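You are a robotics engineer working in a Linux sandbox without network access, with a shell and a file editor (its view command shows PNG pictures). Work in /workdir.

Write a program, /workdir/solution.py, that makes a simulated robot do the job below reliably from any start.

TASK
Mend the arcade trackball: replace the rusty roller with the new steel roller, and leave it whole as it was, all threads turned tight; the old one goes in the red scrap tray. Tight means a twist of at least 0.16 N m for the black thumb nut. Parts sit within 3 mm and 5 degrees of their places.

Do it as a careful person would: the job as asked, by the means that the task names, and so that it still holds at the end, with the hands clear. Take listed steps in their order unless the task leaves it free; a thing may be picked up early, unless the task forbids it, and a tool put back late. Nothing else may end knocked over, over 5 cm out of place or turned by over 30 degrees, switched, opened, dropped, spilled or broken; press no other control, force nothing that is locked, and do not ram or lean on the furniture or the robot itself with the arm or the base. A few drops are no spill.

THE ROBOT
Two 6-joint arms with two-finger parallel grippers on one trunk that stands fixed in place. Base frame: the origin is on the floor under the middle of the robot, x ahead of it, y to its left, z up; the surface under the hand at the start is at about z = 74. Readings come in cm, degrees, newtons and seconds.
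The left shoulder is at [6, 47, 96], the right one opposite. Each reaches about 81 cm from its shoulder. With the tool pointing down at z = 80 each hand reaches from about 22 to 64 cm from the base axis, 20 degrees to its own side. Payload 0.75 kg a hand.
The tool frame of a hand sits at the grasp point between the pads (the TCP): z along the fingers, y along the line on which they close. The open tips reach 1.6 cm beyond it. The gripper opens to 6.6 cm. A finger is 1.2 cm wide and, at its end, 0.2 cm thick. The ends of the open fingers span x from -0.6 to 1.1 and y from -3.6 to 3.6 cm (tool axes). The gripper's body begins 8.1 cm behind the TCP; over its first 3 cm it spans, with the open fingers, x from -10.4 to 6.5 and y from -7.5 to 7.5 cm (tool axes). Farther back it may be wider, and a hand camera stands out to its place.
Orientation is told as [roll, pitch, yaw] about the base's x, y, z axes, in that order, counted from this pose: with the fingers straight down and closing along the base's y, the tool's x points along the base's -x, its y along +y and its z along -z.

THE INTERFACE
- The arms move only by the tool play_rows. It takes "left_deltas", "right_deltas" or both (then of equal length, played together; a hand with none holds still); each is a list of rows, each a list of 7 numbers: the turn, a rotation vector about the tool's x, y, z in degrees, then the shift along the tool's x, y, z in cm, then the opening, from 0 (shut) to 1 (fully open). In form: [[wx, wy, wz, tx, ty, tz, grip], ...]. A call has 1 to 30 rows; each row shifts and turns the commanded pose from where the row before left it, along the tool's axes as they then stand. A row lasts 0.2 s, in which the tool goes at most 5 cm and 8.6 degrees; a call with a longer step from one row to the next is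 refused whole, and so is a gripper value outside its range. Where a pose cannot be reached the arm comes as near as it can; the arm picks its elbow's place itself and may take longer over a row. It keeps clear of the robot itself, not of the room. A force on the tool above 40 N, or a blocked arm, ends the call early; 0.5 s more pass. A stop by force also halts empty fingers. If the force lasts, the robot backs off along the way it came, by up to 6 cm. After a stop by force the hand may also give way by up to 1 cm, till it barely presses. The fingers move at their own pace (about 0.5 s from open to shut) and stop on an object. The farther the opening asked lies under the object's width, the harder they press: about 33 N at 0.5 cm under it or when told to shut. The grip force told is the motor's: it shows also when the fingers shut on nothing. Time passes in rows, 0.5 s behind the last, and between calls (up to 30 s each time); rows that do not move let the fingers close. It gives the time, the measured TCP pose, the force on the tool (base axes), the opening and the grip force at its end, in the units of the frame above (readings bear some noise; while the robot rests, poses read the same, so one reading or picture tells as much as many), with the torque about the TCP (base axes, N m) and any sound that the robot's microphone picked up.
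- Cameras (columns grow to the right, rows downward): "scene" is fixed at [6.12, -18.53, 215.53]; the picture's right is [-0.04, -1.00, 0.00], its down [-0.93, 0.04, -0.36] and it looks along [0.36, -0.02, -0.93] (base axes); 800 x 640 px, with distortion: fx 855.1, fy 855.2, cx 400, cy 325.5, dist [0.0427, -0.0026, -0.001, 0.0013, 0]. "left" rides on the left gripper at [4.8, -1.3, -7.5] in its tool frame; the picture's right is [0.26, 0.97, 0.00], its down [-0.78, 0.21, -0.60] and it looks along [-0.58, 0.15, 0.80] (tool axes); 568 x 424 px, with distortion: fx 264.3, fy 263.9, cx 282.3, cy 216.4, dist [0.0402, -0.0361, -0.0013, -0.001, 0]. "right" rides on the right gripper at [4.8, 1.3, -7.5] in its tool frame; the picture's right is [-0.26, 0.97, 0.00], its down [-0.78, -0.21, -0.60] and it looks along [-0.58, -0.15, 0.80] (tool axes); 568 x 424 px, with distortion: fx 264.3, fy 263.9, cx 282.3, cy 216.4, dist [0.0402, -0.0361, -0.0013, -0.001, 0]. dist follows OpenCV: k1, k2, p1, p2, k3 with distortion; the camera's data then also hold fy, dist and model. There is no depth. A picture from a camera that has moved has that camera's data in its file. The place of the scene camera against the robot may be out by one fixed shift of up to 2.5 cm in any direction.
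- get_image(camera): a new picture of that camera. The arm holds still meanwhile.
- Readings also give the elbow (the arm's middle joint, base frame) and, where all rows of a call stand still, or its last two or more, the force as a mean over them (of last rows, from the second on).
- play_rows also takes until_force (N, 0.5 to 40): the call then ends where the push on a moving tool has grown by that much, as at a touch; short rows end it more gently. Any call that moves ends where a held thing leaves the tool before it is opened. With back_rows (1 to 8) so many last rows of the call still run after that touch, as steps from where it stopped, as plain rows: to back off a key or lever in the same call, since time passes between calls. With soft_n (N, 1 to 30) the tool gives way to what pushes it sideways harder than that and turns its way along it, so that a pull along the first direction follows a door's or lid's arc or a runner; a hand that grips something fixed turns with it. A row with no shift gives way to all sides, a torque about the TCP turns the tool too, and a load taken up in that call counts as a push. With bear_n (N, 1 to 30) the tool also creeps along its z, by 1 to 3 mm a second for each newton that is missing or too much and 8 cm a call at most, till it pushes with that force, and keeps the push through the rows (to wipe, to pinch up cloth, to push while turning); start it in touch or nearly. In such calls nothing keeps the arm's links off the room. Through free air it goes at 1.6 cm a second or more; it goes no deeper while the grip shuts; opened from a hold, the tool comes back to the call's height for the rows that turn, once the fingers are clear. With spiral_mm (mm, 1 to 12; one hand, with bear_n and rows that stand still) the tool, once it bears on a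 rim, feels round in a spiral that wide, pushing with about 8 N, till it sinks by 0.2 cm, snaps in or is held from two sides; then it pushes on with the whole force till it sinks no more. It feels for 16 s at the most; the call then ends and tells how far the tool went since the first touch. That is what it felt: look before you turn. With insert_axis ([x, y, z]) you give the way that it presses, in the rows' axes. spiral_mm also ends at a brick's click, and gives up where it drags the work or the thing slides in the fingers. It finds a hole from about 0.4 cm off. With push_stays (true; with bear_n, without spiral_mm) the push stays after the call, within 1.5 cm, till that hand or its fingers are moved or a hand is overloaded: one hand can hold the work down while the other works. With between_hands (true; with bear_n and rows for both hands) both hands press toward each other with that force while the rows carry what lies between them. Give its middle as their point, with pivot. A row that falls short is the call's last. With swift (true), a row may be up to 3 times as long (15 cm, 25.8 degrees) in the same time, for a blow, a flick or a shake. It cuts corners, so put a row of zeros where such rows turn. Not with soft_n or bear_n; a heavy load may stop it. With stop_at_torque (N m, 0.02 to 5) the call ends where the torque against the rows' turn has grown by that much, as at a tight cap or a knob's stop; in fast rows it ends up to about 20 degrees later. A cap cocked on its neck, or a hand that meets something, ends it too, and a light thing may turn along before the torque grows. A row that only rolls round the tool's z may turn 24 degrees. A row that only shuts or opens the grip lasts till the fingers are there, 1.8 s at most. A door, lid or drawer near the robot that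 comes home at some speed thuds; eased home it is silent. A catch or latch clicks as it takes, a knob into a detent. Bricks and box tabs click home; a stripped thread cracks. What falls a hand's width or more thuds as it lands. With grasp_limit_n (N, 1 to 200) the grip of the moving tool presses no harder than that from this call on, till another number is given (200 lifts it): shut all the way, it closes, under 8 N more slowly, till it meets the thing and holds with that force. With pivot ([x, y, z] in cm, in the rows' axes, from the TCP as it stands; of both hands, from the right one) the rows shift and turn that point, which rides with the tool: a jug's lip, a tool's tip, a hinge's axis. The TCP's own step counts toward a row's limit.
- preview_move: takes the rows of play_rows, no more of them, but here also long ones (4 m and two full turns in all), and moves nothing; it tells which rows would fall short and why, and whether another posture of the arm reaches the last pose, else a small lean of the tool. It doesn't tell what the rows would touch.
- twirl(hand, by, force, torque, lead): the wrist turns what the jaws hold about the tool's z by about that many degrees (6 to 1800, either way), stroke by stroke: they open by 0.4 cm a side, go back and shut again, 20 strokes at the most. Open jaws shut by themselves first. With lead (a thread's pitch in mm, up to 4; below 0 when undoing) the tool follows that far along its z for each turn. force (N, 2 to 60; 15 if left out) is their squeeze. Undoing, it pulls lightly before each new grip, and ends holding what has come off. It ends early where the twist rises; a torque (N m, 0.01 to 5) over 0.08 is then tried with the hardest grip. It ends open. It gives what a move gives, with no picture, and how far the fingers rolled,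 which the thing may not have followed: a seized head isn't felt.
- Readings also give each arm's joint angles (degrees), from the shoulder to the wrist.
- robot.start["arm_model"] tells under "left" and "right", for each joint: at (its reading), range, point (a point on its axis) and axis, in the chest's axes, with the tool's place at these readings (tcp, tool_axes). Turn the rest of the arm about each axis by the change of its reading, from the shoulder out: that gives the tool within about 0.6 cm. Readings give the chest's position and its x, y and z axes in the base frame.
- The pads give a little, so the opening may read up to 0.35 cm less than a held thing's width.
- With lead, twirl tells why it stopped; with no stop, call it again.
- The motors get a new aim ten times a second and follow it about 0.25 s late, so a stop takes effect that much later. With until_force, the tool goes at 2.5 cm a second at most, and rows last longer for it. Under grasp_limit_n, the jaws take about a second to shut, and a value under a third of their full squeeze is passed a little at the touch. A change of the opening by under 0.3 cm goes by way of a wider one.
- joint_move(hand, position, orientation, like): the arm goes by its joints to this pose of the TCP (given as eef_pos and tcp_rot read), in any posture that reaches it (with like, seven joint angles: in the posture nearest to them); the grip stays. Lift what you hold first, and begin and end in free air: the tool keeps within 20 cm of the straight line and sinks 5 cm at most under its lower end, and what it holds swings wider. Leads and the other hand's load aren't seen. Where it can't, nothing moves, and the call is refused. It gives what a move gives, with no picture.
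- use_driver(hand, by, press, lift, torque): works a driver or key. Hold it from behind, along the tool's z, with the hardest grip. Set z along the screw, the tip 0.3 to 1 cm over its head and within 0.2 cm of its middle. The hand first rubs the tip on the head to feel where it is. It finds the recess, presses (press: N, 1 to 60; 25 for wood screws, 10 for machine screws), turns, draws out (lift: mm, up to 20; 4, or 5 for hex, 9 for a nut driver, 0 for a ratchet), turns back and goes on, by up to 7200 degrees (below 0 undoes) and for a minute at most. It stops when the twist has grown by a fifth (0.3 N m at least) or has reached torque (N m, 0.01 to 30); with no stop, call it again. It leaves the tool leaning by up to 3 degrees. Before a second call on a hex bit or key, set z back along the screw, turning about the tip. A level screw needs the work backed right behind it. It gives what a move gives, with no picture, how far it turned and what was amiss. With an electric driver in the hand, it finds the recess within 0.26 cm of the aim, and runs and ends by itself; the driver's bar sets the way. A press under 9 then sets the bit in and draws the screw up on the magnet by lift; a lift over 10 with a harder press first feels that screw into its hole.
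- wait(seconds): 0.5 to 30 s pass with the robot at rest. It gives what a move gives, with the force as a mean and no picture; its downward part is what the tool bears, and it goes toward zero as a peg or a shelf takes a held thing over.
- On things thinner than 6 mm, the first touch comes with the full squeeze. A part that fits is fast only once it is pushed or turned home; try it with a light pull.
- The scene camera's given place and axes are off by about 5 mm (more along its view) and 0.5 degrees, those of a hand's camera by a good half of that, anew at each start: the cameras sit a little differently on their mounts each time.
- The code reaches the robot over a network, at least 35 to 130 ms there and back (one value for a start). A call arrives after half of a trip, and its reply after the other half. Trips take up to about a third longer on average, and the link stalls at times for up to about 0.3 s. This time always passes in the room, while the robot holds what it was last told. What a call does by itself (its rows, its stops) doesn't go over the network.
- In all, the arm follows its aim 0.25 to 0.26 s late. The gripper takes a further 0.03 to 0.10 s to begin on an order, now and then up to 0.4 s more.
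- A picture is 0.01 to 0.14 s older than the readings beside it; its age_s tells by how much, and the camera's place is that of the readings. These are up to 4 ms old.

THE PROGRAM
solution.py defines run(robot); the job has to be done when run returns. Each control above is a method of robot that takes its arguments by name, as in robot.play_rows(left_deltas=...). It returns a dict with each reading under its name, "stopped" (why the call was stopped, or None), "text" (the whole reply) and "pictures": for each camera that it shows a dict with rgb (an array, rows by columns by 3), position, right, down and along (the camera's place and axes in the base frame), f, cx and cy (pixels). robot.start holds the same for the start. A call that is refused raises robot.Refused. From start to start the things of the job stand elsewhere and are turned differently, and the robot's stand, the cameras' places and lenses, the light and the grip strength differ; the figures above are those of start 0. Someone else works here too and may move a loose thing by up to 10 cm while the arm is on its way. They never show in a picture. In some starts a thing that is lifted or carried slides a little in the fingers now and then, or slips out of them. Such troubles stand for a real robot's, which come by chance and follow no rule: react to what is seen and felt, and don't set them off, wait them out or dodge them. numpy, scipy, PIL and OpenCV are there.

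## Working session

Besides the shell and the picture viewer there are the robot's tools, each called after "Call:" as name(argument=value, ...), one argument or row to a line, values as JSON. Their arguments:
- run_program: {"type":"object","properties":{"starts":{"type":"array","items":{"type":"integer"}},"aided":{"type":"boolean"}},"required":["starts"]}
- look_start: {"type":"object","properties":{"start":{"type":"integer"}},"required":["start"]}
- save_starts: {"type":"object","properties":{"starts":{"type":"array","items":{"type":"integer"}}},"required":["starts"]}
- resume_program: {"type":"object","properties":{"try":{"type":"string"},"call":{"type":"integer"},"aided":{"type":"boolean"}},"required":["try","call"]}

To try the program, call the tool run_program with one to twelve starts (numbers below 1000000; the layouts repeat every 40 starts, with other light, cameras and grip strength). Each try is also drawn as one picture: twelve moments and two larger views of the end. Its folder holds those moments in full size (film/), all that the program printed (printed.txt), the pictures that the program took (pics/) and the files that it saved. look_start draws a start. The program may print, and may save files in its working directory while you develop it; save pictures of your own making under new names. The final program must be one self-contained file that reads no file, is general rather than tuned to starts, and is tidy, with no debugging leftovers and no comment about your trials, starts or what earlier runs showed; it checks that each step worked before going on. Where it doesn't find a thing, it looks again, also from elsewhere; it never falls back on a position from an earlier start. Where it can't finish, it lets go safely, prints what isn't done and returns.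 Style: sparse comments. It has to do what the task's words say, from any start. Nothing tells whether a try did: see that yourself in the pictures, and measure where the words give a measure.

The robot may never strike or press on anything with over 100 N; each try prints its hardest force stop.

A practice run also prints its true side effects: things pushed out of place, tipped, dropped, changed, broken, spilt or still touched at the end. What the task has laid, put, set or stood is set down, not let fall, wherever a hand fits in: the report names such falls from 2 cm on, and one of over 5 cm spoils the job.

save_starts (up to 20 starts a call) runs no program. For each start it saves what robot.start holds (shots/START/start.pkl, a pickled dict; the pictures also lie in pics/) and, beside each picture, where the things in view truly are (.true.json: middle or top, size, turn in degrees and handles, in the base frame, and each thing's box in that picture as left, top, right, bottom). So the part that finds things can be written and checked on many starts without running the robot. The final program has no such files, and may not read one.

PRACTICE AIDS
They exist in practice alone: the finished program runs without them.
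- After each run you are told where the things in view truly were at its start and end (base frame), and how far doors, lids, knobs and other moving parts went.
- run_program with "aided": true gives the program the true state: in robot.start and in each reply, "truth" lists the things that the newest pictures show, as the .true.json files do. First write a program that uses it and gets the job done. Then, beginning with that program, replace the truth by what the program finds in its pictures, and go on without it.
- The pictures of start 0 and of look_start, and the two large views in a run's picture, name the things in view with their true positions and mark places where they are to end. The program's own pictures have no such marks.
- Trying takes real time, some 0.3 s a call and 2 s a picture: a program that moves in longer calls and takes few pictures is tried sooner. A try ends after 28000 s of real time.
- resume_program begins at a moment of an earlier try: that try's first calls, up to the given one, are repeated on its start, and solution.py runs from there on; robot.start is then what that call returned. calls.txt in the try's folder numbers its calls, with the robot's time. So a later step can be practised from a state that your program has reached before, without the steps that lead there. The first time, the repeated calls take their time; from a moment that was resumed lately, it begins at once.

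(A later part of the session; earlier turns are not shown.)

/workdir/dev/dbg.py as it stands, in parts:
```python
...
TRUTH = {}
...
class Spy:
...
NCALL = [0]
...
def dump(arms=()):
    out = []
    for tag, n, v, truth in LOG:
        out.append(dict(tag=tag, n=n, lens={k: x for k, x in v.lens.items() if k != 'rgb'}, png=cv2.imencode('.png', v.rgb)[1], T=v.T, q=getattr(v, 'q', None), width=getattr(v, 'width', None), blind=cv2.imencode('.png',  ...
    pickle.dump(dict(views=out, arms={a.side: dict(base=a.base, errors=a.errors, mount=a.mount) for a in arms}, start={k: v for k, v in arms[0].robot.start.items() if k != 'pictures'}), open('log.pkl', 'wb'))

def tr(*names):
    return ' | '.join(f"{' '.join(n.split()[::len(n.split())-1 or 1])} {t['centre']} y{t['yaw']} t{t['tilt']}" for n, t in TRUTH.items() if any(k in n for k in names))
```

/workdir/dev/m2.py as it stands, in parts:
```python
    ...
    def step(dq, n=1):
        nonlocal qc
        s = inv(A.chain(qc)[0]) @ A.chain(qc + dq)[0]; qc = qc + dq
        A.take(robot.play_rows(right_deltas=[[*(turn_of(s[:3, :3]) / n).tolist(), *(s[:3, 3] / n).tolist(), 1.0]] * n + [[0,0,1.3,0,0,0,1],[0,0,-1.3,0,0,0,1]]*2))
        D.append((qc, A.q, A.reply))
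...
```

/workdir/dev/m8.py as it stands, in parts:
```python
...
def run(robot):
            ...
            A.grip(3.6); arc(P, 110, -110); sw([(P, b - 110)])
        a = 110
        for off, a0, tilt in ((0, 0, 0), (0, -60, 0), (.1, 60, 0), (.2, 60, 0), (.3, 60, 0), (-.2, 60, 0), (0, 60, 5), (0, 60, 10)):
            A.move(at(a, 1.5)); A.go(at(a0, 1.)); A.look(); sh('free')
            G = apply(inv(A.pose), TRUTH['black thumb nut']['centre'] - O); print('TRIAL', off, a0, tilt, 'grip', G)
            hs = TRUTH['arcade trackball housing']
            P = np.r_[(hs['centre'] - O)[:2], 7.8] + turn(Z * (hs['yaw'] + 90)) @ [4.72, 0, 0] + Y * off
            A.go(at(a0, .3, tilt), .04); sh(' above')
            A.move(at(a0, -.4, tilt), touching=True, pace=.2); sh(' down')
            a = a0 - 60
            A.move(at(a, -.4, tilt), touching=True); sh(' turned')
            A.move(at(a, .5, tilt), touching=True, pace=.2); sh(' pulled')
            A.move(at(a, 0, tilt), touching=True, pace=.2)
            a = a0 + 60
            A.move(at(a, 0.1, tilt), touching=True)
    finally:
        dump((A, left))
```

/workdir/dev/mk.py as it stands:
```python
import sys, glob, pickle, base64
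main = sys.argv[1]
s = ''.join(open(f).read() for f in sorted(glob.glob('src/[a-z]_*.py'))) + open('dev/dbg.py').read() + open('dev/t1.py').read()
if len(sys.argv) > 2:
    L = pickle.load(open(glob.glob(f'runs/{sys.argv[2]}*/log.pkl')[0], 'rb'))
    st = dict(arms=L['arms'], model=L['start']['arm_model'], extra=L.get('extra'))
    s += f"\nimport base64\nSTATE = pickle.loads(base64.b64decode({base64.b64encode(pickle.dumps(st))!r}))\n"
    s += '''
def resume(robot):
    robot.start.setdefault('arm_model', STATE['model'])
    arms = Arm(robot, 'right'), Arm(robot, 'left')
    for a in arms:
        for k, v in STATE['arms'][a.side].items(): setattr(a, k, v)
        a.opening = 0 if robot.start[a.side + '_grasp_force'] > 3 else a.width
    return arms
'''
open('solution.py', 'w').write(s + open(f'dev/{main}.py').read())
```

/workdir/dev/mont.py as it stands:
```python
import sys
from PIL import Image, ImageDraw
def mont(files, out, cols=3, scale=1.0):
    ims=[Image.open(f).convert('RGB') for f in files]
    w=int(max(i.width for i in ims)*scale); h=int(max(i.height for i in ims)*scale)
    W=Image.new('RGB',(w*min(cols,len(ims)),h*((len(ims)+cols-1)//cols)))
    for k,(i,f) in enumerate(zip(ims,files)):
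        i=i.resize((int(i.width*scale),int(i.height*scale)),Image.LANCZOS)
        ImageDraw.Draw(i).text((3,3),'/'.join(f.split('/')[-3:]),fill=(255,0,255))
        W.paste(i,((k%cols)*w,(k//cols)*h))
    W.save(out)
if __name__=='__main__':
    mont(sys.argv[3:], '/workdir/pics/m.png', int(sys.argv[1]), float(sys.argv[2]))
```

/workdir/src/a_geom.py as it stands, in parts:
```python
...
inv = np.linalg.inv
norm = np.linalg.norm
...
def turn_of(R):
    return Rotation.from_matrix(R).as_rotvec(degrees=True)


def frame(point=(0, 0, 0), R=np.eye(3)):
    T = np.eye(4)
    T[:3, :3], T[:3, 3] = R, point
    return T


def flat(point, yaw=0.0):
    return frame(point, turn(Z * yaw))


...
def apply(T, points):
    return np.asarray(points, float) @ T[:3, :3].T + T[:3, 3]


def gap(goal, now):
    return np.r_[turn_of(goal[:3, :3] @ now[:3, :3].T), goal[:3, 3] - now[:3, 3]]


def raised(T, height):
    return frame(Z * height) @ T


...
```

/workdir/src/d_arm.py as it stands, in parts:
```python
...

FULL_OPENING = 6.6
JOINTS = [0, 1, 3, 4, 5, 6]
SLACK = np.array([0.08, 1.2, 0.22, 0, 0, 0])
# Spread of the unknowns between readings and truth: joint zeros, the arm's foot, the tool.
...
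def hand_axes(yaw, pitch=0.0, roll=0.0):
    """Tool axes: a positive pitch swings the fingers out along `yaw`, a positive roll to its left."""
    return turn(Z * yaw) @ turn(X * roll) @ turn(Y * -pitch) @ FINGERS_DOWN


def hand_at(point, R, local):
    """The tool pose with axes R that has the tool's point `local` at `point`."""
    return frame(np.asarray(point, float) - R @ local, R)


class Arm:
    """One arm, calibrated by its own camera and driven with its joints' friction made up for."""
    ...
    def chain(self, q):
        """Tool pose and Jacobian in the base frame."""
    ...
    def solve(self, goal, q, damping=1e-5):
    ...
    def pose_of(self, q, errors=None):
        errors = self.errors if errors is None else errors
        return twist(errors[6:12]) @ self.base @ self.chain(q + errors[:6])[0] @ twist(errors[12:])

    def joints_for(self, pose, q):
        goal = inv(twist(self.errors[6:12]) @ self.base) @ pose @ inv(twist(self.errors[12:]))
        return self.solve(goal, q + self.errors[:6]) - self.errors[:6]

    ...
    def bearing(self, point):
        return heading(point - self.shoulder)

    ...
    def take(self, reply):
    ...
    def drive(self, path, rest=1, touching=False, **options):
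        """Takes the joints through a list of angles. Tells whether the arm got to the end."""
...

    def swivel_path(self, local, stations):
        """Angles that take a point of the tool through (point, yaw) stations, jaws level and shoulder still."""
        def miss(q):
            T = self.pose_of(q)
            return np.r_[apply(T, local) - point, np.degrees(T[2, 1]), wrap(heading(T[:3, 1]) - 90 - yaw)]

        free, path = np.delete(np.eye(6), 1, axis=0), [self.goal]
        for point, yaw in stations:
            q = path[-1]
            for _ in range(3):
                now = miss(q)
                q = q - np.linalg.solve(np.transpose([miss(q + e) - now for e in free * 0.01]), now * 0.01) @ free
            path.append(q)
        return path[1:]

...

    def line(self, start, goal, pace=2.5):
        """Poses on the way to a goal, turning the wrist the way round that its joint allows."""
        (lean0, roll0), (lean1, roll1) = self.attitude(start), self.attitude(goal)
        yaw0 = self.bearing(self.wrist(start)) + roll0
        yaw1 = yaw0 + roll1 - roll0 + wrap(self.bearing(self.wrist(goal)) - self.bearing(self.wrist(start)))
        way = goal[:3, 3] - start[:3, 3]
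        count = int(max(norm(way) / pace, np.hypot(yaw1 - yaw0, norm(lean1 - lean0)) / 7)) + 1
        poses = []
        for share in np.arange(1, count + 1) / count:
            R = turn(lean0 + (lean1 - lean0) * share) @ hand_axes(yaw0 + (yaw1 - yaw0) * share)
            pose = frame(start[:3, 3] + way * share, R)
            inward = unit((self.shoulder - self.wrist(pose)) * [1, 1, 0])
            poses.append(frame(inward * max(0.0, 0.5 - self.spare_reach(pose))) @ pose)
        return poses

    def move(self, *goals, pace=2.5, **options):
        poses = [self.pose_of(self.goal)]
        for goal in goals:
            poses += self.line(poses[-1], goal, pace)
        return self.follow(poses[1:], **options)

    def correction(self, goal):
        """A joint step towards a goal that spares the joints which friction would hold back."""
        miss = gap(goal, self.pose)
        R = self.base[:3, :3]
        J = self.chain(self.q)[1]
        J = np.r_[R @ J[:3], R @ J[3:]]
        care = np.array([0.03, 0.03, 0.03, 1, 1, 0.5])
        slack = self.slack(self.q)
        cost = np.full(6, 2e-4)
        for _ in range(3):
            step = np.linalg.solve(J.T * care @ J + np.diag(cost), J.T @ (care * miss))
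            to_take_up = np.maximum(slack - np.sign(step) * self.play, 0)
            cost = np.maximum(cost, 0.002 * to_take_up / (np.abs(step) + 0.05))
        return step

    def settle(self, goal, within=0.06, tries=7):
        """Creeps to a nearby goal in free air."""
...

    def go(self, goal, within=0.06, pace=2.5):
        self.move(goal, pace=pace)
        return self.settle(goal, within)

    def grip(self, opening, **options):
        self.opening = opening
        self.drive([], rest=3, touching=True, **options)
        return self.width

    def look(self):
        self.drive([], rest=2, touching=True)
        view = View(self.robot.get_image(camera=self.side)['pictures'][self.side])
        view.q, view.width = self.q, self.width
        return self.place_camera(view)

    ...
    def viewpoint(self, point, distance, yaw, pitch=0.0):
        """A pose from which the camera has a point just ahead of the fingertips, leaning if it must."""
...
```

```bash
cd /workdir && sed 's/black nut//; s/| arcade housing//' runs/018_start10/printed.txt | sed -n 7,42p
```

```text
38 turned [-0.1   0.08  0.04] q2 38.09 2.38 [0.4, 0.5, 8.1] tz 0.11  [51.6, -24.0, 82.1] y136.0 t0  [46.9, -24.0, 78.3] y-90.0 t0
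  ! 40 ['right hand out of reach, approached as far as the arm can: row 24 (row 24: joint 6 at its end (1 is at the shoulder); short by 0.2 cm and 4.0 degrees)']
Traceback (most recent call last):
  File "solution.py", line 724, in run
    A.grip(3.6); arc(P, 110, -110); sw([(P, b - 110)])
                 ~~~^^^^^^^^^^^^^^
  File "solution.py", line 716, in arc
    def arc(p, a0, a1, **k): sw([(p, b + a) for a in np.linspace(a0, a1, int(abs(a1 - a0) / 8) + 2)[1:]], **k)
                             ~~^^^^^^^^^^^^^^^^^^^^^^^^^^^^^^^^^^^^^^^^^^^^^^^^^^^^^^^^^^^^^^^^^^^^^^^^^^^^^^^
  File "solution.py", line 715, in sw
    if not A.drive(A.swivel_path(G, st), **k): raise Stuck('stop')
                                               ^^^^^^^^^^^^^^^^^^^
<run_path>.Stuck: stop
```

```bash
cd /workdir && python3 - <<'E'
import pickle, numpy as np
np.set_printoptions(precision=2, suppress=True, linewidth=200)
s=pickle.load(open('shots/10/start.pkl','rb'))
for side in ('right','left'):
    m=s['arm_model'][side]; print(m['range'], m['at'])
L=pickle.load(open('runs/018_start10/log.pkl','rb'))
for v in L['views']: print(v['q'])
E
```

```text
[[-175.0, 175.0], [-104.0, 70.0], [0.0, 0.0], [2.0, 178.0], [-175.0, 175.0], [-105.0, 126.0], [-175.0, 175.0]] [20.73, -14.37, 0.0, 96.47, 0.01, 98.25, 20.64]
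[[-175.0, 175.0], [-104.0, 70.0], [0.0, 0.0], [2.0, 178.0], [-175.0, 175.0], [-105.0, 126.0], [-175.0, 175.0]] [56.88, 40.73, 0.0, 44.61, 0.06, 95.58, 56.75]
None
[30.26 16.28 86.87 -0.25 77.77 23.27]
[ 30.54  19.48  88.51   0.85  70.74 -43.68]
[30.5  26.06 80.97  1.16 72.09 75.6 ]
[ 28.6   27.32  83.54   0.26  66.57 130.96]
[33.3  20.02 99.77 -8.77 45.1  32.22]
[  32.38   22.18   93.05   -5.6    60.08 -113.2 ]
[ 11.82  11.09 100.83   0.02  65.65 -48.11]
[ 3.42 45.79 49.49  4.9  97.37 22.03]
[ 19.62  12.04 101.08   3.5   73.68  22.91]
```

```bash
cd /workdir && python3 - <<'E'
s=open('src/d_arm.py').read()
old=s[s.index("    def swivel_path(self"):s.index("    def line(self")]
new='''    def fine_joints_for(self, pose, q):
        """Like joints_for, but the sticky shoulder stays and the hand tips a little about its jaws instead."""
        def miss(q):
            off = inv(pose) @ self.pose_of(q)
            return np.r_[turn_of(off[:3, :3]) * [0.04, 0.015, 0.04], apply(off, PINCH) - PINCH]

        free = np.delete(np.eye(6), 1, axis=0)
        for _ in range(3):
            now = miss(q)
            J = np.transpose([miss(q + e) - now for e in free * 0.01]) / 0.01
            q = q - np.linalg.lstsq(J, now, rcond=None)[0] @ free
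        return q

    def follow(self, poses, fine=False, **options):
        path = [self.goal]
        for pose in poses:
            path.append((self.fine_joints_for if fine else self.joints_for)(pose, path[-1]))
        return self.drive(path[1:], **options)

'''
s=s.replace(old,new)
old=s[s.index("    def correction(self"):s.index("    def go(self")]
new='''    def settle(self, goal, within=0.06, tries=8):
        """Creeps to a nearby goal in free air."""
        for _ in range(tries):
            if norm((apply(goal, PINCH) - apply(self.pose, PINCH)) * [1, 1, 0.4]) < within \\
                    and norm(gap(goal, self.pose)[:3]) < 1.2 + 4 * within:
                return True
            self.follow([goal], fine=abs(self.joints_for(goal, self.q) - self.q)[1] < 0.9)
        return False

'''
s=s.replace(old,new)
s=s.replace("FULL_OPENING = 6.6\n","FULL_OPENING = 6.6\nPINCH = np.array([0.3, 0, 1.25])\n")
open('src/d_arm.py','w').write(s)
s=open('dev/m8.py').read()
s=s.replace("if not A.drive(A.swivel_path(G, st), **k)","if not A.follow([hand_at(p, hand_axes(y), G) for p, y in st], fine=True, **k)")
s=s.replace("touching=True, pace=.2)","touching=True, pace=.2, fine=True)").replace("tilt), touching=True)","tilt), touching=True, fine=True)")
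open('dev/m8.py','w').write(s)
E
python3 dev/mk.py m8
```

```text
(no output)
```

Call:
run_program(
  starts=[10],
  aided=true,
)

```text
start 10: the program ran to its end; ended at 446 s after 238 calls; force stops 0; side effects: tb nut is still touched; picture: runs/019_start10/film.png
truly, at the start (base frame, cm): new steel roller middle [60.3, -19.2, 75.7], turned -131.0 degrees; large yellow ball middle [46.0, -24.0, 79.6], turned -90.0 degrees; cream trackball cover middle [46.8, -24.0, 80.7], turned -90.0 degrees; black thumb nut middle [51.6, -24.0, 82.0], turned -90.0 degrees; red scrap tray top [47.5, 7.0, 75.2], turned -90.0 degrees; red scrap tray middle [47.5, 7.0, 76.0], turned -90.0 degrees; red trackball ball middle [44.5, 26.2, 76.4], turned 17.0 degrees; arcade trackball housing middle [46.9, -24.0, 78.3], turned -90.0 degrees; small white dish middle [44.5, 26.2, 75.0], turned 17.0 degrees; blue work board middle [53.5, -24.0, 75.4], turned -90.0 degrees
truly, at the end (base frame, cm): new steel roller middle [60.3, -19.2, 75.7], turned -131.0 degrees; large yellow ball middle [46.1, -24.1, 79.6], turned -91.0 degrees; cream trackball cover middle [47.0, -24.1, 80.7], turned -91.0 degrees; black thumb nut middle [51.9, -24.2, 83.3], turned -69.0 degrees; red scrap tray top [47.5, 7.0, 75.2], turned -90.0 degrees; arcade trackball housing middle [47.0, -24.1, 78.3], turned -91.0 degrees; blue work board middle [53.5, -24.0, 75.4], turned -90.0 degrees; keypad leaflet middle [83.9, -19.0, 87.3], turned -90.0 degrees; red scrap tray middle [47.5, 7.0, 76.0], turned -90.0 degrees; red trackball ball middle [44.5, 26.2, 76.4], turned 17.0 degrees; small white dish middle [44.5, 26.2, 75.0], turned 17.0 degrees; blue test lead middle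 [51.0, 58.7, 74.2]
 free [ 0.1   0.02 -0.9 ] q2 37.11 2.41 [-5.2, -2.4, 0.0] tz -0.01 black nut [51.5, -24.1, 83.5] y-128.0 t1 | arcade housing [47.0, -24.1, 78.3] y-91.0 t0
TRIAL -0.2 60 0 grip [ 0.17 -0.04  1.21]
201  above [-0.   -0.03 -0.32] q2 37.39 2.41 [-3.5, -1.6, 0.5] tz -0.03 black nut [51.7, -24.4, 82.9] y-128.0 t0 | arcade housing [47.0, -24.1, 78.3] y-91.0 t0
202  down [-0.07 -0.15  0.08] q2 37.44 2.41 [1.0, 1.4, 12.5] tz -0.01 black nut [51.7, -24.2, 82.5] y-128.0 t0 | arcade housing [47.0, -24.1, 78.3] y-91.0 t0
203  turned [-0.02 -0.13  0.1 ] q2 37.28 2.41 [-0.6, -0.5, 4.2] tz -0.05 black nut [51.7, -24.2, 82.5] y172.0 t0 | arcade housing [47.0, -24.1, 78.3] y-91.0 t0
204  pulled [ 0.04 -0.14 -0.01] q2 38.24 2.41 [-5.3, -2.8, -6.6] tz -0.03 black nut [51.7, -24.2, 82.6] y172.0 t0 | arcade housing [47.0, -24.1, 78.4] y-91.0 t0
211 free [ 0.04 -0.02 -0.93] q2 36.67 2.41 [2.2, 0.9, 0.9] tz 0.00 black nut [51.7, -24.3, 83.5] y-129.0 t0 | arcade housing [47.0, -24.1, 78.3] y-91.0 t0
TRIAL 0 60 5 grip [ 0.11 -0.06  1.24]
220  above [-0.03  0.04 -0.34] q2 35.81 2.41 [5.6, 2.2, -0.1] tz -0.00 black nut [51.7, -24.3, 83.0] y-129.0 t5 | arcade housing [47.0, -24.1, 78.3] y-91.0 t0
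221  down [-0.06  0.06 -0.01] q2 35.17 2.41 [5.2, 0.9, 2.2] tz -0.00 black nut [51.7, -24.3, 82.6] y-130.0 t6 | arcade housing [47.0, -24.1, 78.3] y-91.0 t0
222  turned [-0.05  0.11  0.  ] q2 35.09 2.41 [-1.0, -0.6, -0.6] tz -0.04 black nut [51.7, -24.3, 82.6] y171.0 t6 | arcade housing [47.0, -24.1, 78.3] y-91.0 t0
223  pulled [ 0.    0.07 -0.7 ] q2 35.03 2.41 [-2.8, -1.3, -1.9] tz 0.03 black nut [51.7, -24.3, 83.3] y171.0 t5 | arcade housing [47.0, -24.1, 78.3] y-91.0 t0
231 free [-0.   -0.02 -0.99] q2 37.18 2.41 [-6.5, -2.4, -0.1] tz -0.02 black nut [51.7, -24.2, 83.6] y-129.0 t1 | arcade housing [47.0, -24.1, 78.3] y-91.0 t0
TRIAL 0 60 10 grip [ 0.15 -0.04  1.23]
233  above [-0.01 -0.   -0.38] q2 34.87 2.41 [5.0, 1.7, -1.4] tz -0.02 black nut [51.7, -24.2, 83.0] y-130.0 t10 | arcade housing [47.0, -24.1, 78.3] y-91.0 t0
234  down [-0.09 -0.08 -0.04] q2 34.46 2.41 [5.9, 1.8, 2.9] tz 0.02 black nut [51.8, -24.1, 82.7] y-130.0 t12 | arcade housing [47.0, -24.1, 78.3] y-91.0 t0
235  turned [-0.21  0.07 -0.05] q2 34.26 2.41 [2.5, 0.3, -1.2] tz 0.01 black nut [51.9, -24.3, 82.6] y171.0 t11 | arcade housing [47.0, -24.1, 78.3] y-91.0 t0
236  pulled [-0.1  -0.05 -0.91] q2 34.22 2.41 [-1.9, -0.2, -1.5] tz -0.03 black nut [51.8, -24.1, 83.5] y171.0 t9 | arcade housing [47.0, -24.1, 78.3] y-91.0 t0
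```

```bash
cd /workdir && sed 's/black nut//; s/| arcade housing//' runs/019_start10/printed.txt | sed -n 7,48p
```

```text
49 turned [ 0.08 -0.06 -0.02] q2 38.49 2.41 [-5.3, -2.3, 3.6] tz 0.06  [51.6, -24.0, 82.1] y131.0 t0  [46.8, -24.0, 78.3] y-90.0 t0
54 turned [0.01 0.02 0.05] q2 38.71 2.41 [-1.2, -0.8, 5.0] tz 0.03  [51.6, -24.1, 82.1] y-8.0 t0  [46.9, -24.1, 78.3] y-90.0 t0
59 turned [-0.06  0.17  0.05] q2 38.83 2.41 [-1.9, -1.2, 1.3] tz 0.04  [51.6, -24.1, 82.2] y-151.0 t0  [46.9, -24.1, 78.3] y-91.0 t0
64 turned [-0.15  0.26  0.02] q2 38.82 2.41 [1.7, -1.3, 1.7] tz 0.05  [51.6, -24.1, 82.2] y66.0 t0  [46.9, -24.1, 78.3] y-91.0 t0
69 turned [0.01 0.16 0.04] q2 38.87 2.41 [-3.5, -1.5, -3.5] tz 0.02  [51.6, -24.2, 82.3] y-79.0 t0  [46.9, -24.1, 78.3] y-91.0 t0
74 turned [-0.13  0.27  0.03] q2 38.85 2.41 [0.7, -0.8, 0.9] tz 0.04  [51.6, -24.2, 82.4] y138.0 t0  [46.9, -24.1, 78.3] y-91.0 t0
79 turned [-0.15  0.27  0.09] q2 38.94 2.41 [2.7, -1.1, 2.2] tz 0.03  [51.6, -24.2, 82.4] y-7.0 t0  [46.9, -24.1, 78.3] y-91.0 t0
84 turned [-0.03  0.18  0.01] q2 38.86 2.41 [2.0, -0.1, -0.3] tz 0.01  [51.6, -24.2, 82.5] y-150.0 t0  [46.9, -24.1, 78.3] y-91.0 t0
89 turned [-0.25  0.36 -0.16] q2 38.66 2.41 [4.1, 1.0, 7.1] tz 0.04  [51.6, -24.2, 82.5] y64.0 t0  [46.9, -24.1, 78.3] y-91.0 t0
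94 turned [-0.12  0.19  0.01] q2 38.78 2.41 [-3.7, -2.7, -0.7] tz 0.03  [51.7, -24.1, 82.6] y-78.0 t4  [46.9, -24.1, 78.3] y-91.0 t0
99 free [ 0.02  0.05 -1.  ] q2 37.12 2.41 [0.5, -0.8, 1.9] tz -0.02  [51.7, -24.0, 83.7] y173.0 t2  [46.9, -24.1, 78.3] y-91.0 t0
TRIAL 0 0 0 grip [ 0.17 -0.01  1.15]
108  above [ 0.16  0.09 -0.3 ] q2 38.02 2.41 [-6.5, -2.4, -0.4] tz 0.01  [51.4, -24.3, 82.8] y173.0 t1  [46.9, -24.1, 78.3] y-91.0 t0
109  down [-0.07  0.06  0.02] q2 37.88 2.41 [-0.4, -0.3, 11.7] tz -0.03  [51.7, -24.2, 82.5] y173.0 t0  [46.9, -24.1, 78.3] y-91.0 t0
110  turned [-0.07  0.03  0.02] q2 37.83 2.41 [-2.3, -0.8, 10.4] tz -0.04  [51.7, -24.2, 82.5] y113.0 t0  [46.9, -24.1, 78.3] y-91.0 t0
111  pulled [-0.02  0.03 -0.03] q2 38.52 2.41 [-4.4, -2.1, -7.5] tz -0.00  [51.7, -24.2, 82.5] y112.0 t0  [46.9, -24.1, 78.4] y-91.0 t0
117 free [-0.02  0.03 -1.08] q2 36.90 2.41 [-3.1, -0.8, 1.0] tz -0.03  [51.7, -24.2, 83.6] y113.0 t0  [46.9, -24.1, 78.3] y-91.0 t0
TRIAL 0 -60 0 grip [0.12 0.03 1.23]
126  above [-0.05  0.03 -0.23] q2 37.49 2.41 [-1.6, -1.2, 1.2] tz -0.04  [51.6, -24.3, 82.8] y112.0 t1  [46.9, -24.1, 78.3] y-91.0 t0
127  down [-0.12  0.03  0.07] q2 37.43 2.41 [4.2, 1.1, 11.8] tz -0.01  [51.7, -24.3, 82.5] y112.0 t0  [46.9, -24.1, 78.3] y-91.0 t0
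128  turned [-0.09  0.09  0.11] q2 37.19 2.41 [3.7, 1.5, 7.0] tz -0.08  [51.7, -24.3, 82.5] y53.0 t0  [46.9, -24.1, 78.3] y-91.0 t0
129  pulled [ 0.07  0.19 -0.07] q2 37.67 2.41 [-3.3, -2.2, -6.1] tz -0.01  [51.5, -24.4, 82.7] y52.0 t1  [46.8, -24.2, 78.4] y-92.0 t1
138 free [-0.    0.01 -0.97] q2 36.99 2.41 [1.2, 0.4, 1.2] tz -0.04  [51.7, -24.2, 83.6] y-128.0 t0  [46.9, -24.2, 78.3] y-92.0 t0
TRIAL 0.1 60 0 grip [ 0.13 -0.05  1.2 ]
140  above [ 0.01 -0.02 -0.34] q2 37.18 2.41 [1.5, 0.6, 1.7] tz 0.00  [51.6, -24.3, 82.9] y-129.0 t0  [46.9, -24.2, 78.3] y-92.0 t0
141  down [-0.12  0.03  0.06] q2 37.05 2.41 [-2.1, 0.0, 15.7] tz -0.03  [51.6, -24.3, 82.5] y-128.0 t0  [46.9, -24.2, 78.3] y-92.0 t0
142  turned [-0.1   0.08  0.11] q2 36.98 2.41 [-2.1, -1.3, 11.0] tz -0.03  [51.6, -24.3, 82.5] y172.0 t0  [46.9, -24.2, 78.3] y-92.0 t0
143  pulled [-0.06  0.09  0.07] q2 37.39 2.41 [-2.1, -2.3, -5.2] tz -0.01  [51.6, -24.3, 82.5] y172.0 t0  [46.9, -24.2, 78.4] y-92.0 t0
153 free [-0.01  0.04 -0.97] q2 36.52 2.41 [-4.8, -2.0, 1.0] tz 0.02  [51.6, -24.4, 83.6] y-129.0 t0  [46.9, -24.2, 78.3] y-92.0 t0
TRIAL 0.2 60 0 grip [ 0.22 -0.03  1.16]
155  above [ 0.04 -0.   -0.31] q2 37.56 2.41 [-4.3, -2.8, 0.9] tz -0.05  [51.6, -24.1, 82.9] y-129.0 t1  [46.9, -24.2, 78.3] y-92.0 t0
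156  down [-0.24 -0.19  0.  ] q2 37.63 2.41 [2.2, 1.6, 13.0] tz -0.04  [51.8, -23.9, 82.6] y-129.0 t1  [46.9, -24.2, 78.3] y-92.0 t0
157  turned [-0.47  0.07 -0.01] q2 37.39 2.41 [0.5, -1.5, 9.6] tz -0.03  [52.1, -24.2, 82.6] y171.0 t2  [46.9, -24.2, 78.3] y-92.0 t0
158  pulled [-0.04  0.01 -0.29] q2 37.66 2.41 [-5.9, -3.1, -0.6] tz -0.01  [51.7, -24.1, 82.9] y171.0 t0  [46.9, -24.2, 78.3] y-92.0 t0
166 free [ 0.05  0.   -0.95] q2 36.82 2.41 [0.1, 0.9, 1.4] tz 0.02  [51.6, -24.1, 83.5] y-129.0 t2  [46.9, -24.2, 78.3] y-92.0 t0
TRIAL 0.3 60 0 grip [ 0.15 -0.05  1.21]
175  above [-0.06 -0.05 -0.35] q2 37.55 2.41 [-1.7, -1.5, 0.6] tz -0.01  [51.7, -24.0, 82.9] y-130.0 t3  [46.9, -24.2, 78.3] y-92.0 t0
176  down [-0.04 -0.13  0.02] q2 37.26 2.41 [1.8, 1.5, 13.6] tz 0.04  [51.6, -23.9, 82.6] y-130.0 t2  [46.9, -24.2, 78.3] y-92.0 t0
177  turned [-0.12 -0.01 -0.  ] q2 37.18 2.41 [-4.1, -1.7, 4.7] tz -0.01  [51.7, -24.0, 82.6] y171.0 t2  [46.9, -24.2, 78.3] y-92.0 t0
178  pulled [-0.02  0.19 -0.33] q2 37.71 2.41 [-6.6, -2.8, -0.9] tz -0.01  [51.6, -24.2, 82.9] y171.0 t1  [47.0, -24.2, 78.3] y-91.0 t0
192 free [ 0.1   0.02 -0.9 ] q2 37.11 2.41 [-5.2, -2.4, 0.0] tz -0.01  [51.5, -24.1, 83.5] y-128.0 t1  [47.0, -24.1, 78.3] y-91.0 t0
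TRIAL -0.2 60 0 grip [ 0.17 -0.04  1.21]
```

```bash
cd /workdir
cat > dev/m6.py <<'E'
def run(robot):
    robot = Spy(robot)
    A = Arm(robot, 'right')
    cmd = [A.chain(A.q)[0]]; log = []
    def to(qs, rest=0, tag=''):
        rows = []
        for q in qs:
            T = A.chain(q)[0]; step = inv(cmd[0]) @ T; cmd[0] = T
            rows.append([*turn_of(step[:3, :3]).tolist(), *step[:3, 3].tolist(), 1.0])
        rows += [[0.] * 6 + [1.]] * rest
        A.take(robot.play_rows(right_deltas=rows)); log.append((tag, q, A.q, A.reply['right_joint angles']))
    for P, lean in (((51.6, -4, 88), 20), ((46, -20, 88), 0)):
        P = np.array(P); b = A.bearing(P)
        goal = frame(P, hand_axes(b, lean))
        q0 = A.solve(cmd[0], A.q); c = q0
        for k in range(3): c = A.solve(goal, c)
        to(np.linspace(q0, c, 25)[1:], 4)
        for j, d in ((0, .04), (2, .1), (3, .1), (4, .1), (5, .2)):
            for s in [1] * 8 + [-1] * 16 + [1] * 16 + [-1] * 8:
                c = c + np.eye(6)[j] * d * s
                to([c], 1, (lean, j))
    pickle.dump(log, open('id.pkl', 'wb'))
E
python3 dev/mk.py m6
```

```text
(no output)
```

Call:
run_program(
  starts=[1],
  aided=true,
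)

```text
start 1: the program ran to its end; ended at 487 s after 482 calls; force stops 0; side effects: none; picture: runs/020_start1/film.png
truly, at the start (base frame, cm): new steel roller middle [49.8, -24.1, 75.7], turned -57.0 degrees; large yellow ball middle [46.0, -4.0, 79.6], turned -90.0 degrees; cream trackball cover middle [46.8, -4.0, 80.7], turned -90.0 degrees; black thumb nut middle [51.6, -4.0, 82.0], turned -90.0 degrees; red scrap tray top [47.5, 27.0, 75.2], turned -90.0 degrees; arcade trackball housing middle [46.9, -4.0, 78.3], turned -90.0 degrees; blue work board middle [53.5, -4.0, 75.4], turned -90.0 degrees; red scrap tray middle [47.5, 27.0, 76.0], turned -90.0 degrees
truly, at the end (base frame, cm): new steel roller middle [49.8, -24.1, 75.7], turned -57.0 degrees; large yellow ball middle [46.0, -4.0, 79.6], turned -90.0 degrees; cream trackball cover middle [46.8, -4.0, 80.7], turned -90.0 degrees; black thumb nut middle [51.6, -4.0, 82.0], turned -90.0 degrees; red scrap tray top [47.5, 27.0, 75.2], turned -90.0 degrees; arcade trackball housing middle [46.9, -4.0, 78.3], turned -90.0 degrees; blue work board middle [53.5, -4.0, 75.4], turned -90.0 degrees; red scrap tray middle [47.5, 27.0, 76.0], turned -90.0 degrees; keypad leaflet middle [83.9, 1.0, 87.3], turned -90.0 degrees; trackball leaflet middle [83.9, -42.0, 87.3], turned -90.0 degrees
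```

```bash
cd /workdir && python3 -c "import matplotlib; print(matplotlib.__version__)"; cat > dev/id1.py <<'E'
import pickle, numpy as np, cv2, sys
log=pickle.load(open(sys.argv[1],'rb'))
W,H=320,300
im=np.full((2*H,5*W,3),255,np.uint8)
cols=[(255,0,0),(0,160,0),(0,0,255),(200,0,200),(0,150,220),(90,90,90)]
for r,lean in enumerate((20,0)):
    for c,j in enumerate((0,2,3,4,5)):
        d=[(a,q) for t,a,q,_ in log if t==(lean,j)]
        a=np.array([x[0] for x in d]); q=np.array([x[1] for x in d])
        s=120/np.abs(a[:,j]-a[:,j].mean()).max()
        def pl(v,col,w): cv2.polylines(im,[np.c_[c*W+10+np.arange(len(v))*6.3,r*H+H/2-v*s].astype(np.int32)],False,col,w,cv2.LINE_AA)
        pl(a[:,j]-a[:,j].mean(),(0,0,0),1)
        for k in range(6): pl(q[:,k]-q[:,k].mean(),cols[k],2 if k==j else 1)
        cv2.putText(im,f'lean {lean} j{j}',(c*W+5,r*H+15),0,.5,cols[j],1)
cv2.imwrite('pics/m.png',im)
E
python3 dev/id1.py runs/020_start1/id.pkl
```

```text
Traceback (most recent call last):
  File "<string>", line 1, in <module>
    import matplotlib; print(matplotlib.__version__)
    ^^^^^^^^^^^^^^^^^
ModuleNotFoundError: No module named 'matplotlib'
```

View /workdir/pics/m.png

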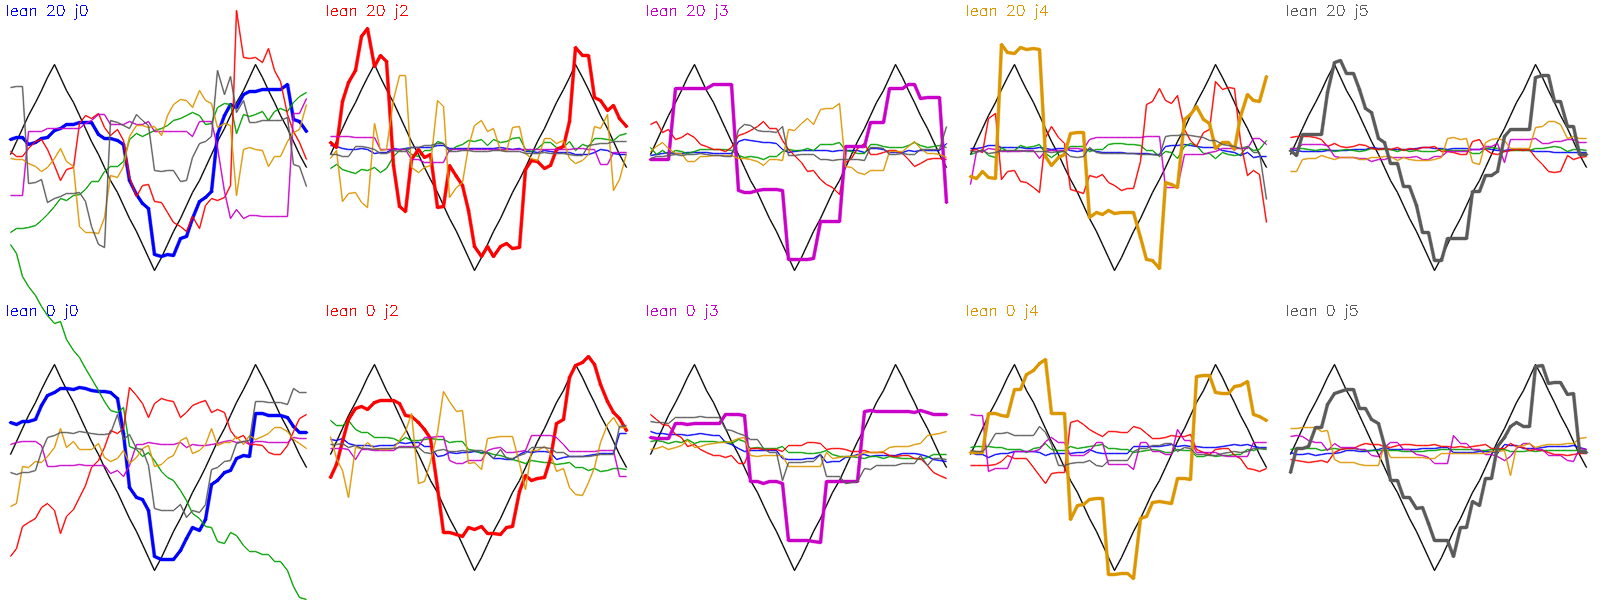

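```bash
cd /workdir && sed -i 's/to(\[c\], 1, (lean, j))/to([c + np.eye(6)[5] * 2, c], 1, (lean, j))/' dev/m6.py && python3 dev/mk.py m6
```

```text
(no output)
```

Call:
run_program(
  starts=[1],
  aided=true,
)

```text
start 1: the program ran to its end; ended at 583 s after 482 calls; force stops 0; side effects: none; picture: runs/021_start1/film.png
truly, at the start (base frame, cm): new steel roller middle [49.8, -24.1, 75.7], turned -57.0 degrees; large yellow ball middle [46.0, -4.0, 79.6], turned -90.0 degrees; cream trackball cover middle [46.8, -4.0, 80.7], turned -90.0 degrees; black thumb nut middle [51.6, -4.0, 82.0], turned -90.0 degrees; red scrap tray top [47.5, 27.0, 75.2], turned -90.0 degrees; arcade trackball housing middle [46.9, -4.0, 78.3], turned -90.0 degrees; blue work board middle [53.5, -4.0, 75.4], turned -90.0 degrees; red scrap tray middle [47.5, 27.0, 76.0], turned -90.0 degrees
truly, at the end (base frame, cm): new steel roller middle [49.8, -24.1, 75.7], turned -57.0 degrees; large yellow ball middle [46.0, -4.0, 79.6], turned -90.0 degrees; cream trackball cover middle [46.8, -4.0, 80.7], turned -90.0 degrees; black thumb nut middle [51.6, -4.0, 82.0], turned -90.0 degrees; red scrap tray top [47.5, 27.0, 75.2], turned -90.0 degrees; arcade trackball housing middle [46.9, -4.0, 78.3], turned -90.0 degrees; blue work board middle [53.5, -4.0, 75.4], turned -90.0 degrees; red scrap tray middle [47.5, 27.0, 76.0], turned -90.0 degrees; keypad leaflet middle [83.9, 1.0, 87.3], turned -90.0 degrees; trackball leaflet middle [83.9, -42.0, 87.3], turned -90.0 degrees
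```

```bash
cd /workdir && python3 dev/id1.py runs/021_start1/id.pkl
```

```text
(no output)
```

View /workdir/pics/m.png

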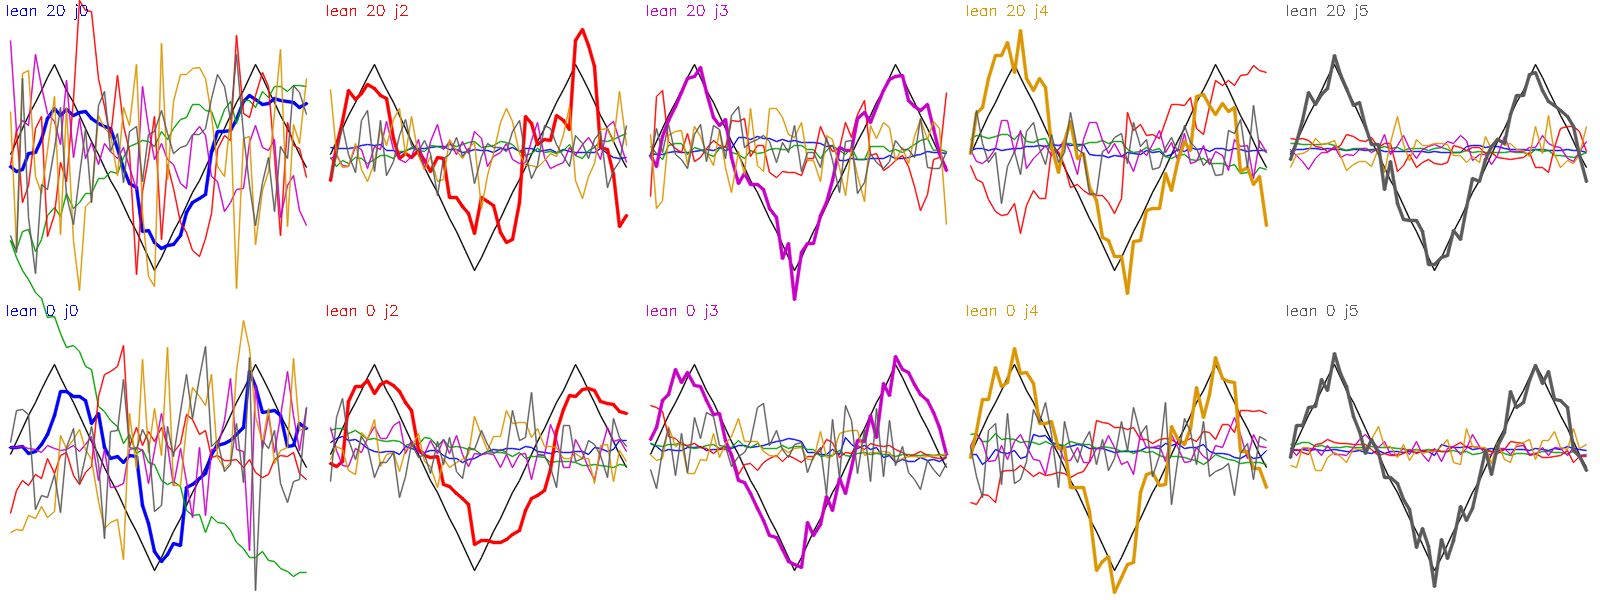

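```bash
cd /workdir
python3 - <<'E'
s=open('src/d_arm.py').read()
s=s.replace("""            self.follow([goal], fine=abs(self.joints_for(goal, self.q) - self.q)[1] < 0.9)
""","""            q = self.joints_for(goal, self.q)
            if abs(q - self.q)[1] < 0.9:
                q = self.q + 0.7 * (self.fine_joints_for(goal, self.q) - self.q)
            # The controller ignores tiny steps unless a wiggle of the wrist goes with them.
            self.drive([q + [0, 0, 0, 0, 0, 1.5], q])
""")
open('src/d_arm.py','w').write(s)
E
cat > dev/m9.py <<'E'
def run(robot):
    robot = Spy(robot)
    A, left = resume(robot)
    try:
        def sh(tag, *names):
            r = A.reply
            print(NCALL[0], tag, apply(A.pose, PINCH), A.width, r['right_contact_force'], tr(*names))
        def H(p, yaw=None, pitch=0): p = np.array(p, float); return hand_at(p, hand_axes(A.bearing(p) if yaw is None else yaw, pitch), PINCH)
        A.move(raised(A.pose, 2), H((11, -10, 11), None, 17.5), H((11, -10, 2), None, 17.5)); A.look()
        A.go(H((11, -10, 1.1), None, 17.5), .1); A.move(H((11, -10, .5), None, 17.5), touching=True, pace=.2, fine=True); sh('nut down', 'nut')
        A.grip(4); A.move(raised(A.pose, 4)); A.look(); A.move(raised(A.pose, 7)); sh('left', 'nut')
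        c = TRUTH['cream trackball cover']; C = flat(np.r_[c['centre'][:2], 81.3] - [46.85, -4, 74.8], c['yaw'] + 90); yaw = c['yaw'] + 90
        bar = apply(C, (.8, -4.2, .6))
        A.opening = 2.4
        A.move(H(bar + Z * 5, yaw, 5)); A.go(H(bar + Z * 2, yaw, 5), .1); A.look(); A.go(H(bar, yaw, 5), .1, pace=.4)
        A.grip(0, grasp_limit_n=200); A.look(); sh('bar', 'cover', 'housing')
        for d in (1, 2, 3, 6):
            A.move(H(bar + Z * d, yaw, 5), pace=.4); sh('lift', 'cover', 'housing', 'yellow'); A.look()
        A.move(H((10, -36, 13), yaw, 5), H((10, -36, 5), yaw, 5)); A.look(); sh('over', 'cover')
        A.go(H((10, -36, 4), yaw, 5), .2); A.move(H((10, -36, 3.1), yaw, 5), touching=True, pace=.2); sh('down', 'cover')
        A.grip(2.4); A.move(raised(A.pose, 9)); A.opening = 6.6; A.look(); sh('left', 'cover')
        for off in (-60, 0, 60):
            A.move(A.viewpoint(np.array([0, 0, 3.]), 18, A.bearing(Z) + off)); A.look()
        B = apply(C, (0, 0, -1.7))
        A.move(H(B + Z * 6)); A.go(H(B + Z * 3.5), .1); A.look(); A.go(H(B - Z * .2), .1, pace=.5); A.look()
        A.grip(0, grasp_limit_n=200); sh('ball', 'yellow', 'housing')
        A.move(H(B + Z * 6), pace=.7); A.look(); sh('lift', 'yellow', 'housing', 'roller')
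        A.move(H((10, -18.5, 10)), H((10, -18.5, 5))); A.look(); sh('over', 'yellow')
    finally:
        dump((A, left))
E
python3 dev/mk.py m9 015
```

```text
(no output)
```

Call:
resume_program(
  try="016_start1",
  call=278,
  aided=true,
)

```text
start 1: the program crashed; ended at 512 s after 56 calls; force stops 0; side effects: none; picture: runs/022_start1/film.png
truly, at the start (base frame, cm): new steel roller middle [49.8, -24.1, 75.7], turned -57.0 degrees; large yellow ball middle [46.0, -4.0, 79.6], turned -90.0 degrees; cream trackball cover middle [46.8, -4.0, 80.7], turned -90.0 degrees; black thumb nut middle [51.6, -4.0, 82.0], turned -90.0 degrees; red scrap tray top [47.5, 27.0, 75.2], turned -90.0 degrees; arcade trackball housing middle [46.9, -4.0, 78.3], turned -90.0 degrees; blue work board middle [53.5, -4.0, 75.4], turned -90.0 degrees; red scrap tray middle [47.5, 27.0, 76.0], turned -90.0 degrees
truly, at the end (base frame, cm): new steel roller middle [49.8, -24.1, 75.7], turned -57.0 degrees; steel roller middle [47.2, -2.4, 77.1], turned 0.0 degrees; large yellow ball middle [45.4, -5.0, 79.6], turned -89.0 degrees; cream trackball cover middle [56.1, -35.8, 76.9], turned -91.0 degrees; black thumb nut middle [57.2, -13.9, 75.5], turned 140.0 degrees; rusty roller middle [42.9, -6.8, 77.1], turned -89.0 degrees; red scrap tray top [47.5, 27.0, 75.2], turned -90.0 degrees; arcade trackball housing middle [46.3, -5.0, 78.3], turned -90.0 degrees; blue work board middle [53.5, -4.0, 75.4], turned -90.0 degrees; red scrap tray middle [47.5, 27.0, 76.0], turned -90.0 degrees; red trackball ball middle [45.7, 52.6, 76.4], turned -32.0 degrees; small white dish middle [45.7, 52.6, 75.0], turned -32.0 degrees; keypad leaflet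 middle [83.9, 1.0, 87.3], turned -90.0 degrees
7 nut down [ 11.02 -10.06   0.7 ] 2.42 [0.8, 0.5, 1.8] black nut [57.2, -13.9, 75.5] y140.0 t1
12 left [ 10.92 -10.07  11.3 ] 3.99 [0.6, 0.5, -3.3] black nut [57.2, -13.9, 75.5] y140.0 t0
20 bar [ 0.92 -4.29  7.05] 0.91 [-1.5, -0.1, 6.7] cream cover [47.0, -4.1, 80.7] y-91.0 t0 | arcade housing [47.1, -4.1, 78.3] y-91.0 t0
21 lift [ 1.03 -4.23  7.6 ] 0.91 [-0.7, -0.2, -3.2] large ball [46.2, -4.1, 79.6] y-91.0 t1 | cream cover [47.2, -4.1, 81.3] y-91.0 t0 | arcade housing [47.1, -4.1, 78.3] y-91.0 t0
24 lift [ 0.9  -4.43  8.78] 0.91 [2.0, 2.7, -3.6] large ball [46.2, -4.1, 79.6] y-91.0 t1 | cream cover [47.1, -4.2, 82.4] y-91.0 t0 | arcade housing [47.1, -4.1, 78.3] y-91.0 t0
27 lift [ 0.95 -4.44 10.07] 0.91 [0.5, 0.5, -3.6] large ball [46.2, -4.1, 79.6] y-91.0 t1 | cream cover [47.1, -4.2, 83.7] y-91.0 t0 | arcade housing [47.1, -4.1, 78.3] y-91.0 t0
30 lift [ 0.99 -4.2  13.08] 0.91 [2.3, 2.4, -3.6] large ball [46.2, -4.1, 79.6] y-91.0 t1 | cream cover [47.2, -4.0, 86.7] y-91.0 t0 | arcade housing [47.1, -4.1, 78.3] y-91.0 t0
35 over [ 10.16 -35.52   5.32] 0.91 [0.7, -0.3, 1.0] cream cover [56.3, -35.2, 79.0] y-91.0 t1
37 down [  9.97 -36.06   3.25] 0.91 [0.2, -0.4, 2.3] cream cover [56.1, -35.8, 76.9] y-91.0 t0
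41 left [  9.77 -36.16  12.24] 6.61 [3.1, 0.1, -2.0] cream cover [56.1, -35.8, 76.9] y-91.0 t0
Traceback (most recent call last):
  File "solution.py", line 725, in run
    A.move(H(B + Z * 6)); A.go(H(B + Z * 3.5), .1); A.look(); A.go(H(B - Z * .2), .1, pace=.5); A.look()
                          ~~~~^^^^^^^^^^^^^^^^^^^^
  File "solution.py", line 513, in go
    return self.settle(goal, within)
           ~~~~~~~~~~~^^^^^^^^^^^^^^
  File "solution.py", line 508, in settle
    self.drive([q + [0, 0, 0, 0, 0, 1.5], q])
    ~~~~~~~~~~^^^^^^^^^^^^^^^^^^^^^^^^^^^^^^^
  File "solution.py", line 436, in drive
    raise Stuck(f'the {self.side} arm has no smooth way to its goal')
<run_path>.Stuck: the right arm has no smooth way to its goal
```

```bash
cd /workdir && ls runs/022_start1/pics/*.png; tail -12 runs/022_start1/calls.txt; python3 dev/mont.py 2 1.5 $(ls runs/022_start1/pics/*right.png | tail -4)
```

```text
runs/022_start1/pics/324_right.png
runs/022_start1/pics/327_right.png
runs/022_start1/pics/335_right.png
runs/022_start1/pics/340_right.png
runs/022_start1/pics/344_right.png
runs/022_start1/pics/348_right.png
runs/022_start1/pics/351_right.png
runs/022_start1/pics/354_right.png
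runs/022_start1/pics/357_right.png
runs/022_start1/pics/360_right.png
runs/022_start1/pics/366_right.png
runs/022_start1/pics/370_right.png
runs/022_start1/pics/373_right.png
runs/022_start1/pics/376_right.png
323 499.0 s play_rows
324 500.0 s play_rows
325 500.1 s get_image
326 502.7 s play_rows
327 503.7 s play_rows
328 503.7 s get_image
329 506.4 s play_rows
330 507.4 s play_rows
331 508.6 s play_rows
332 509.7 s play_rows
333 510.9 s play_rows
334 512.1 s play_rows
```

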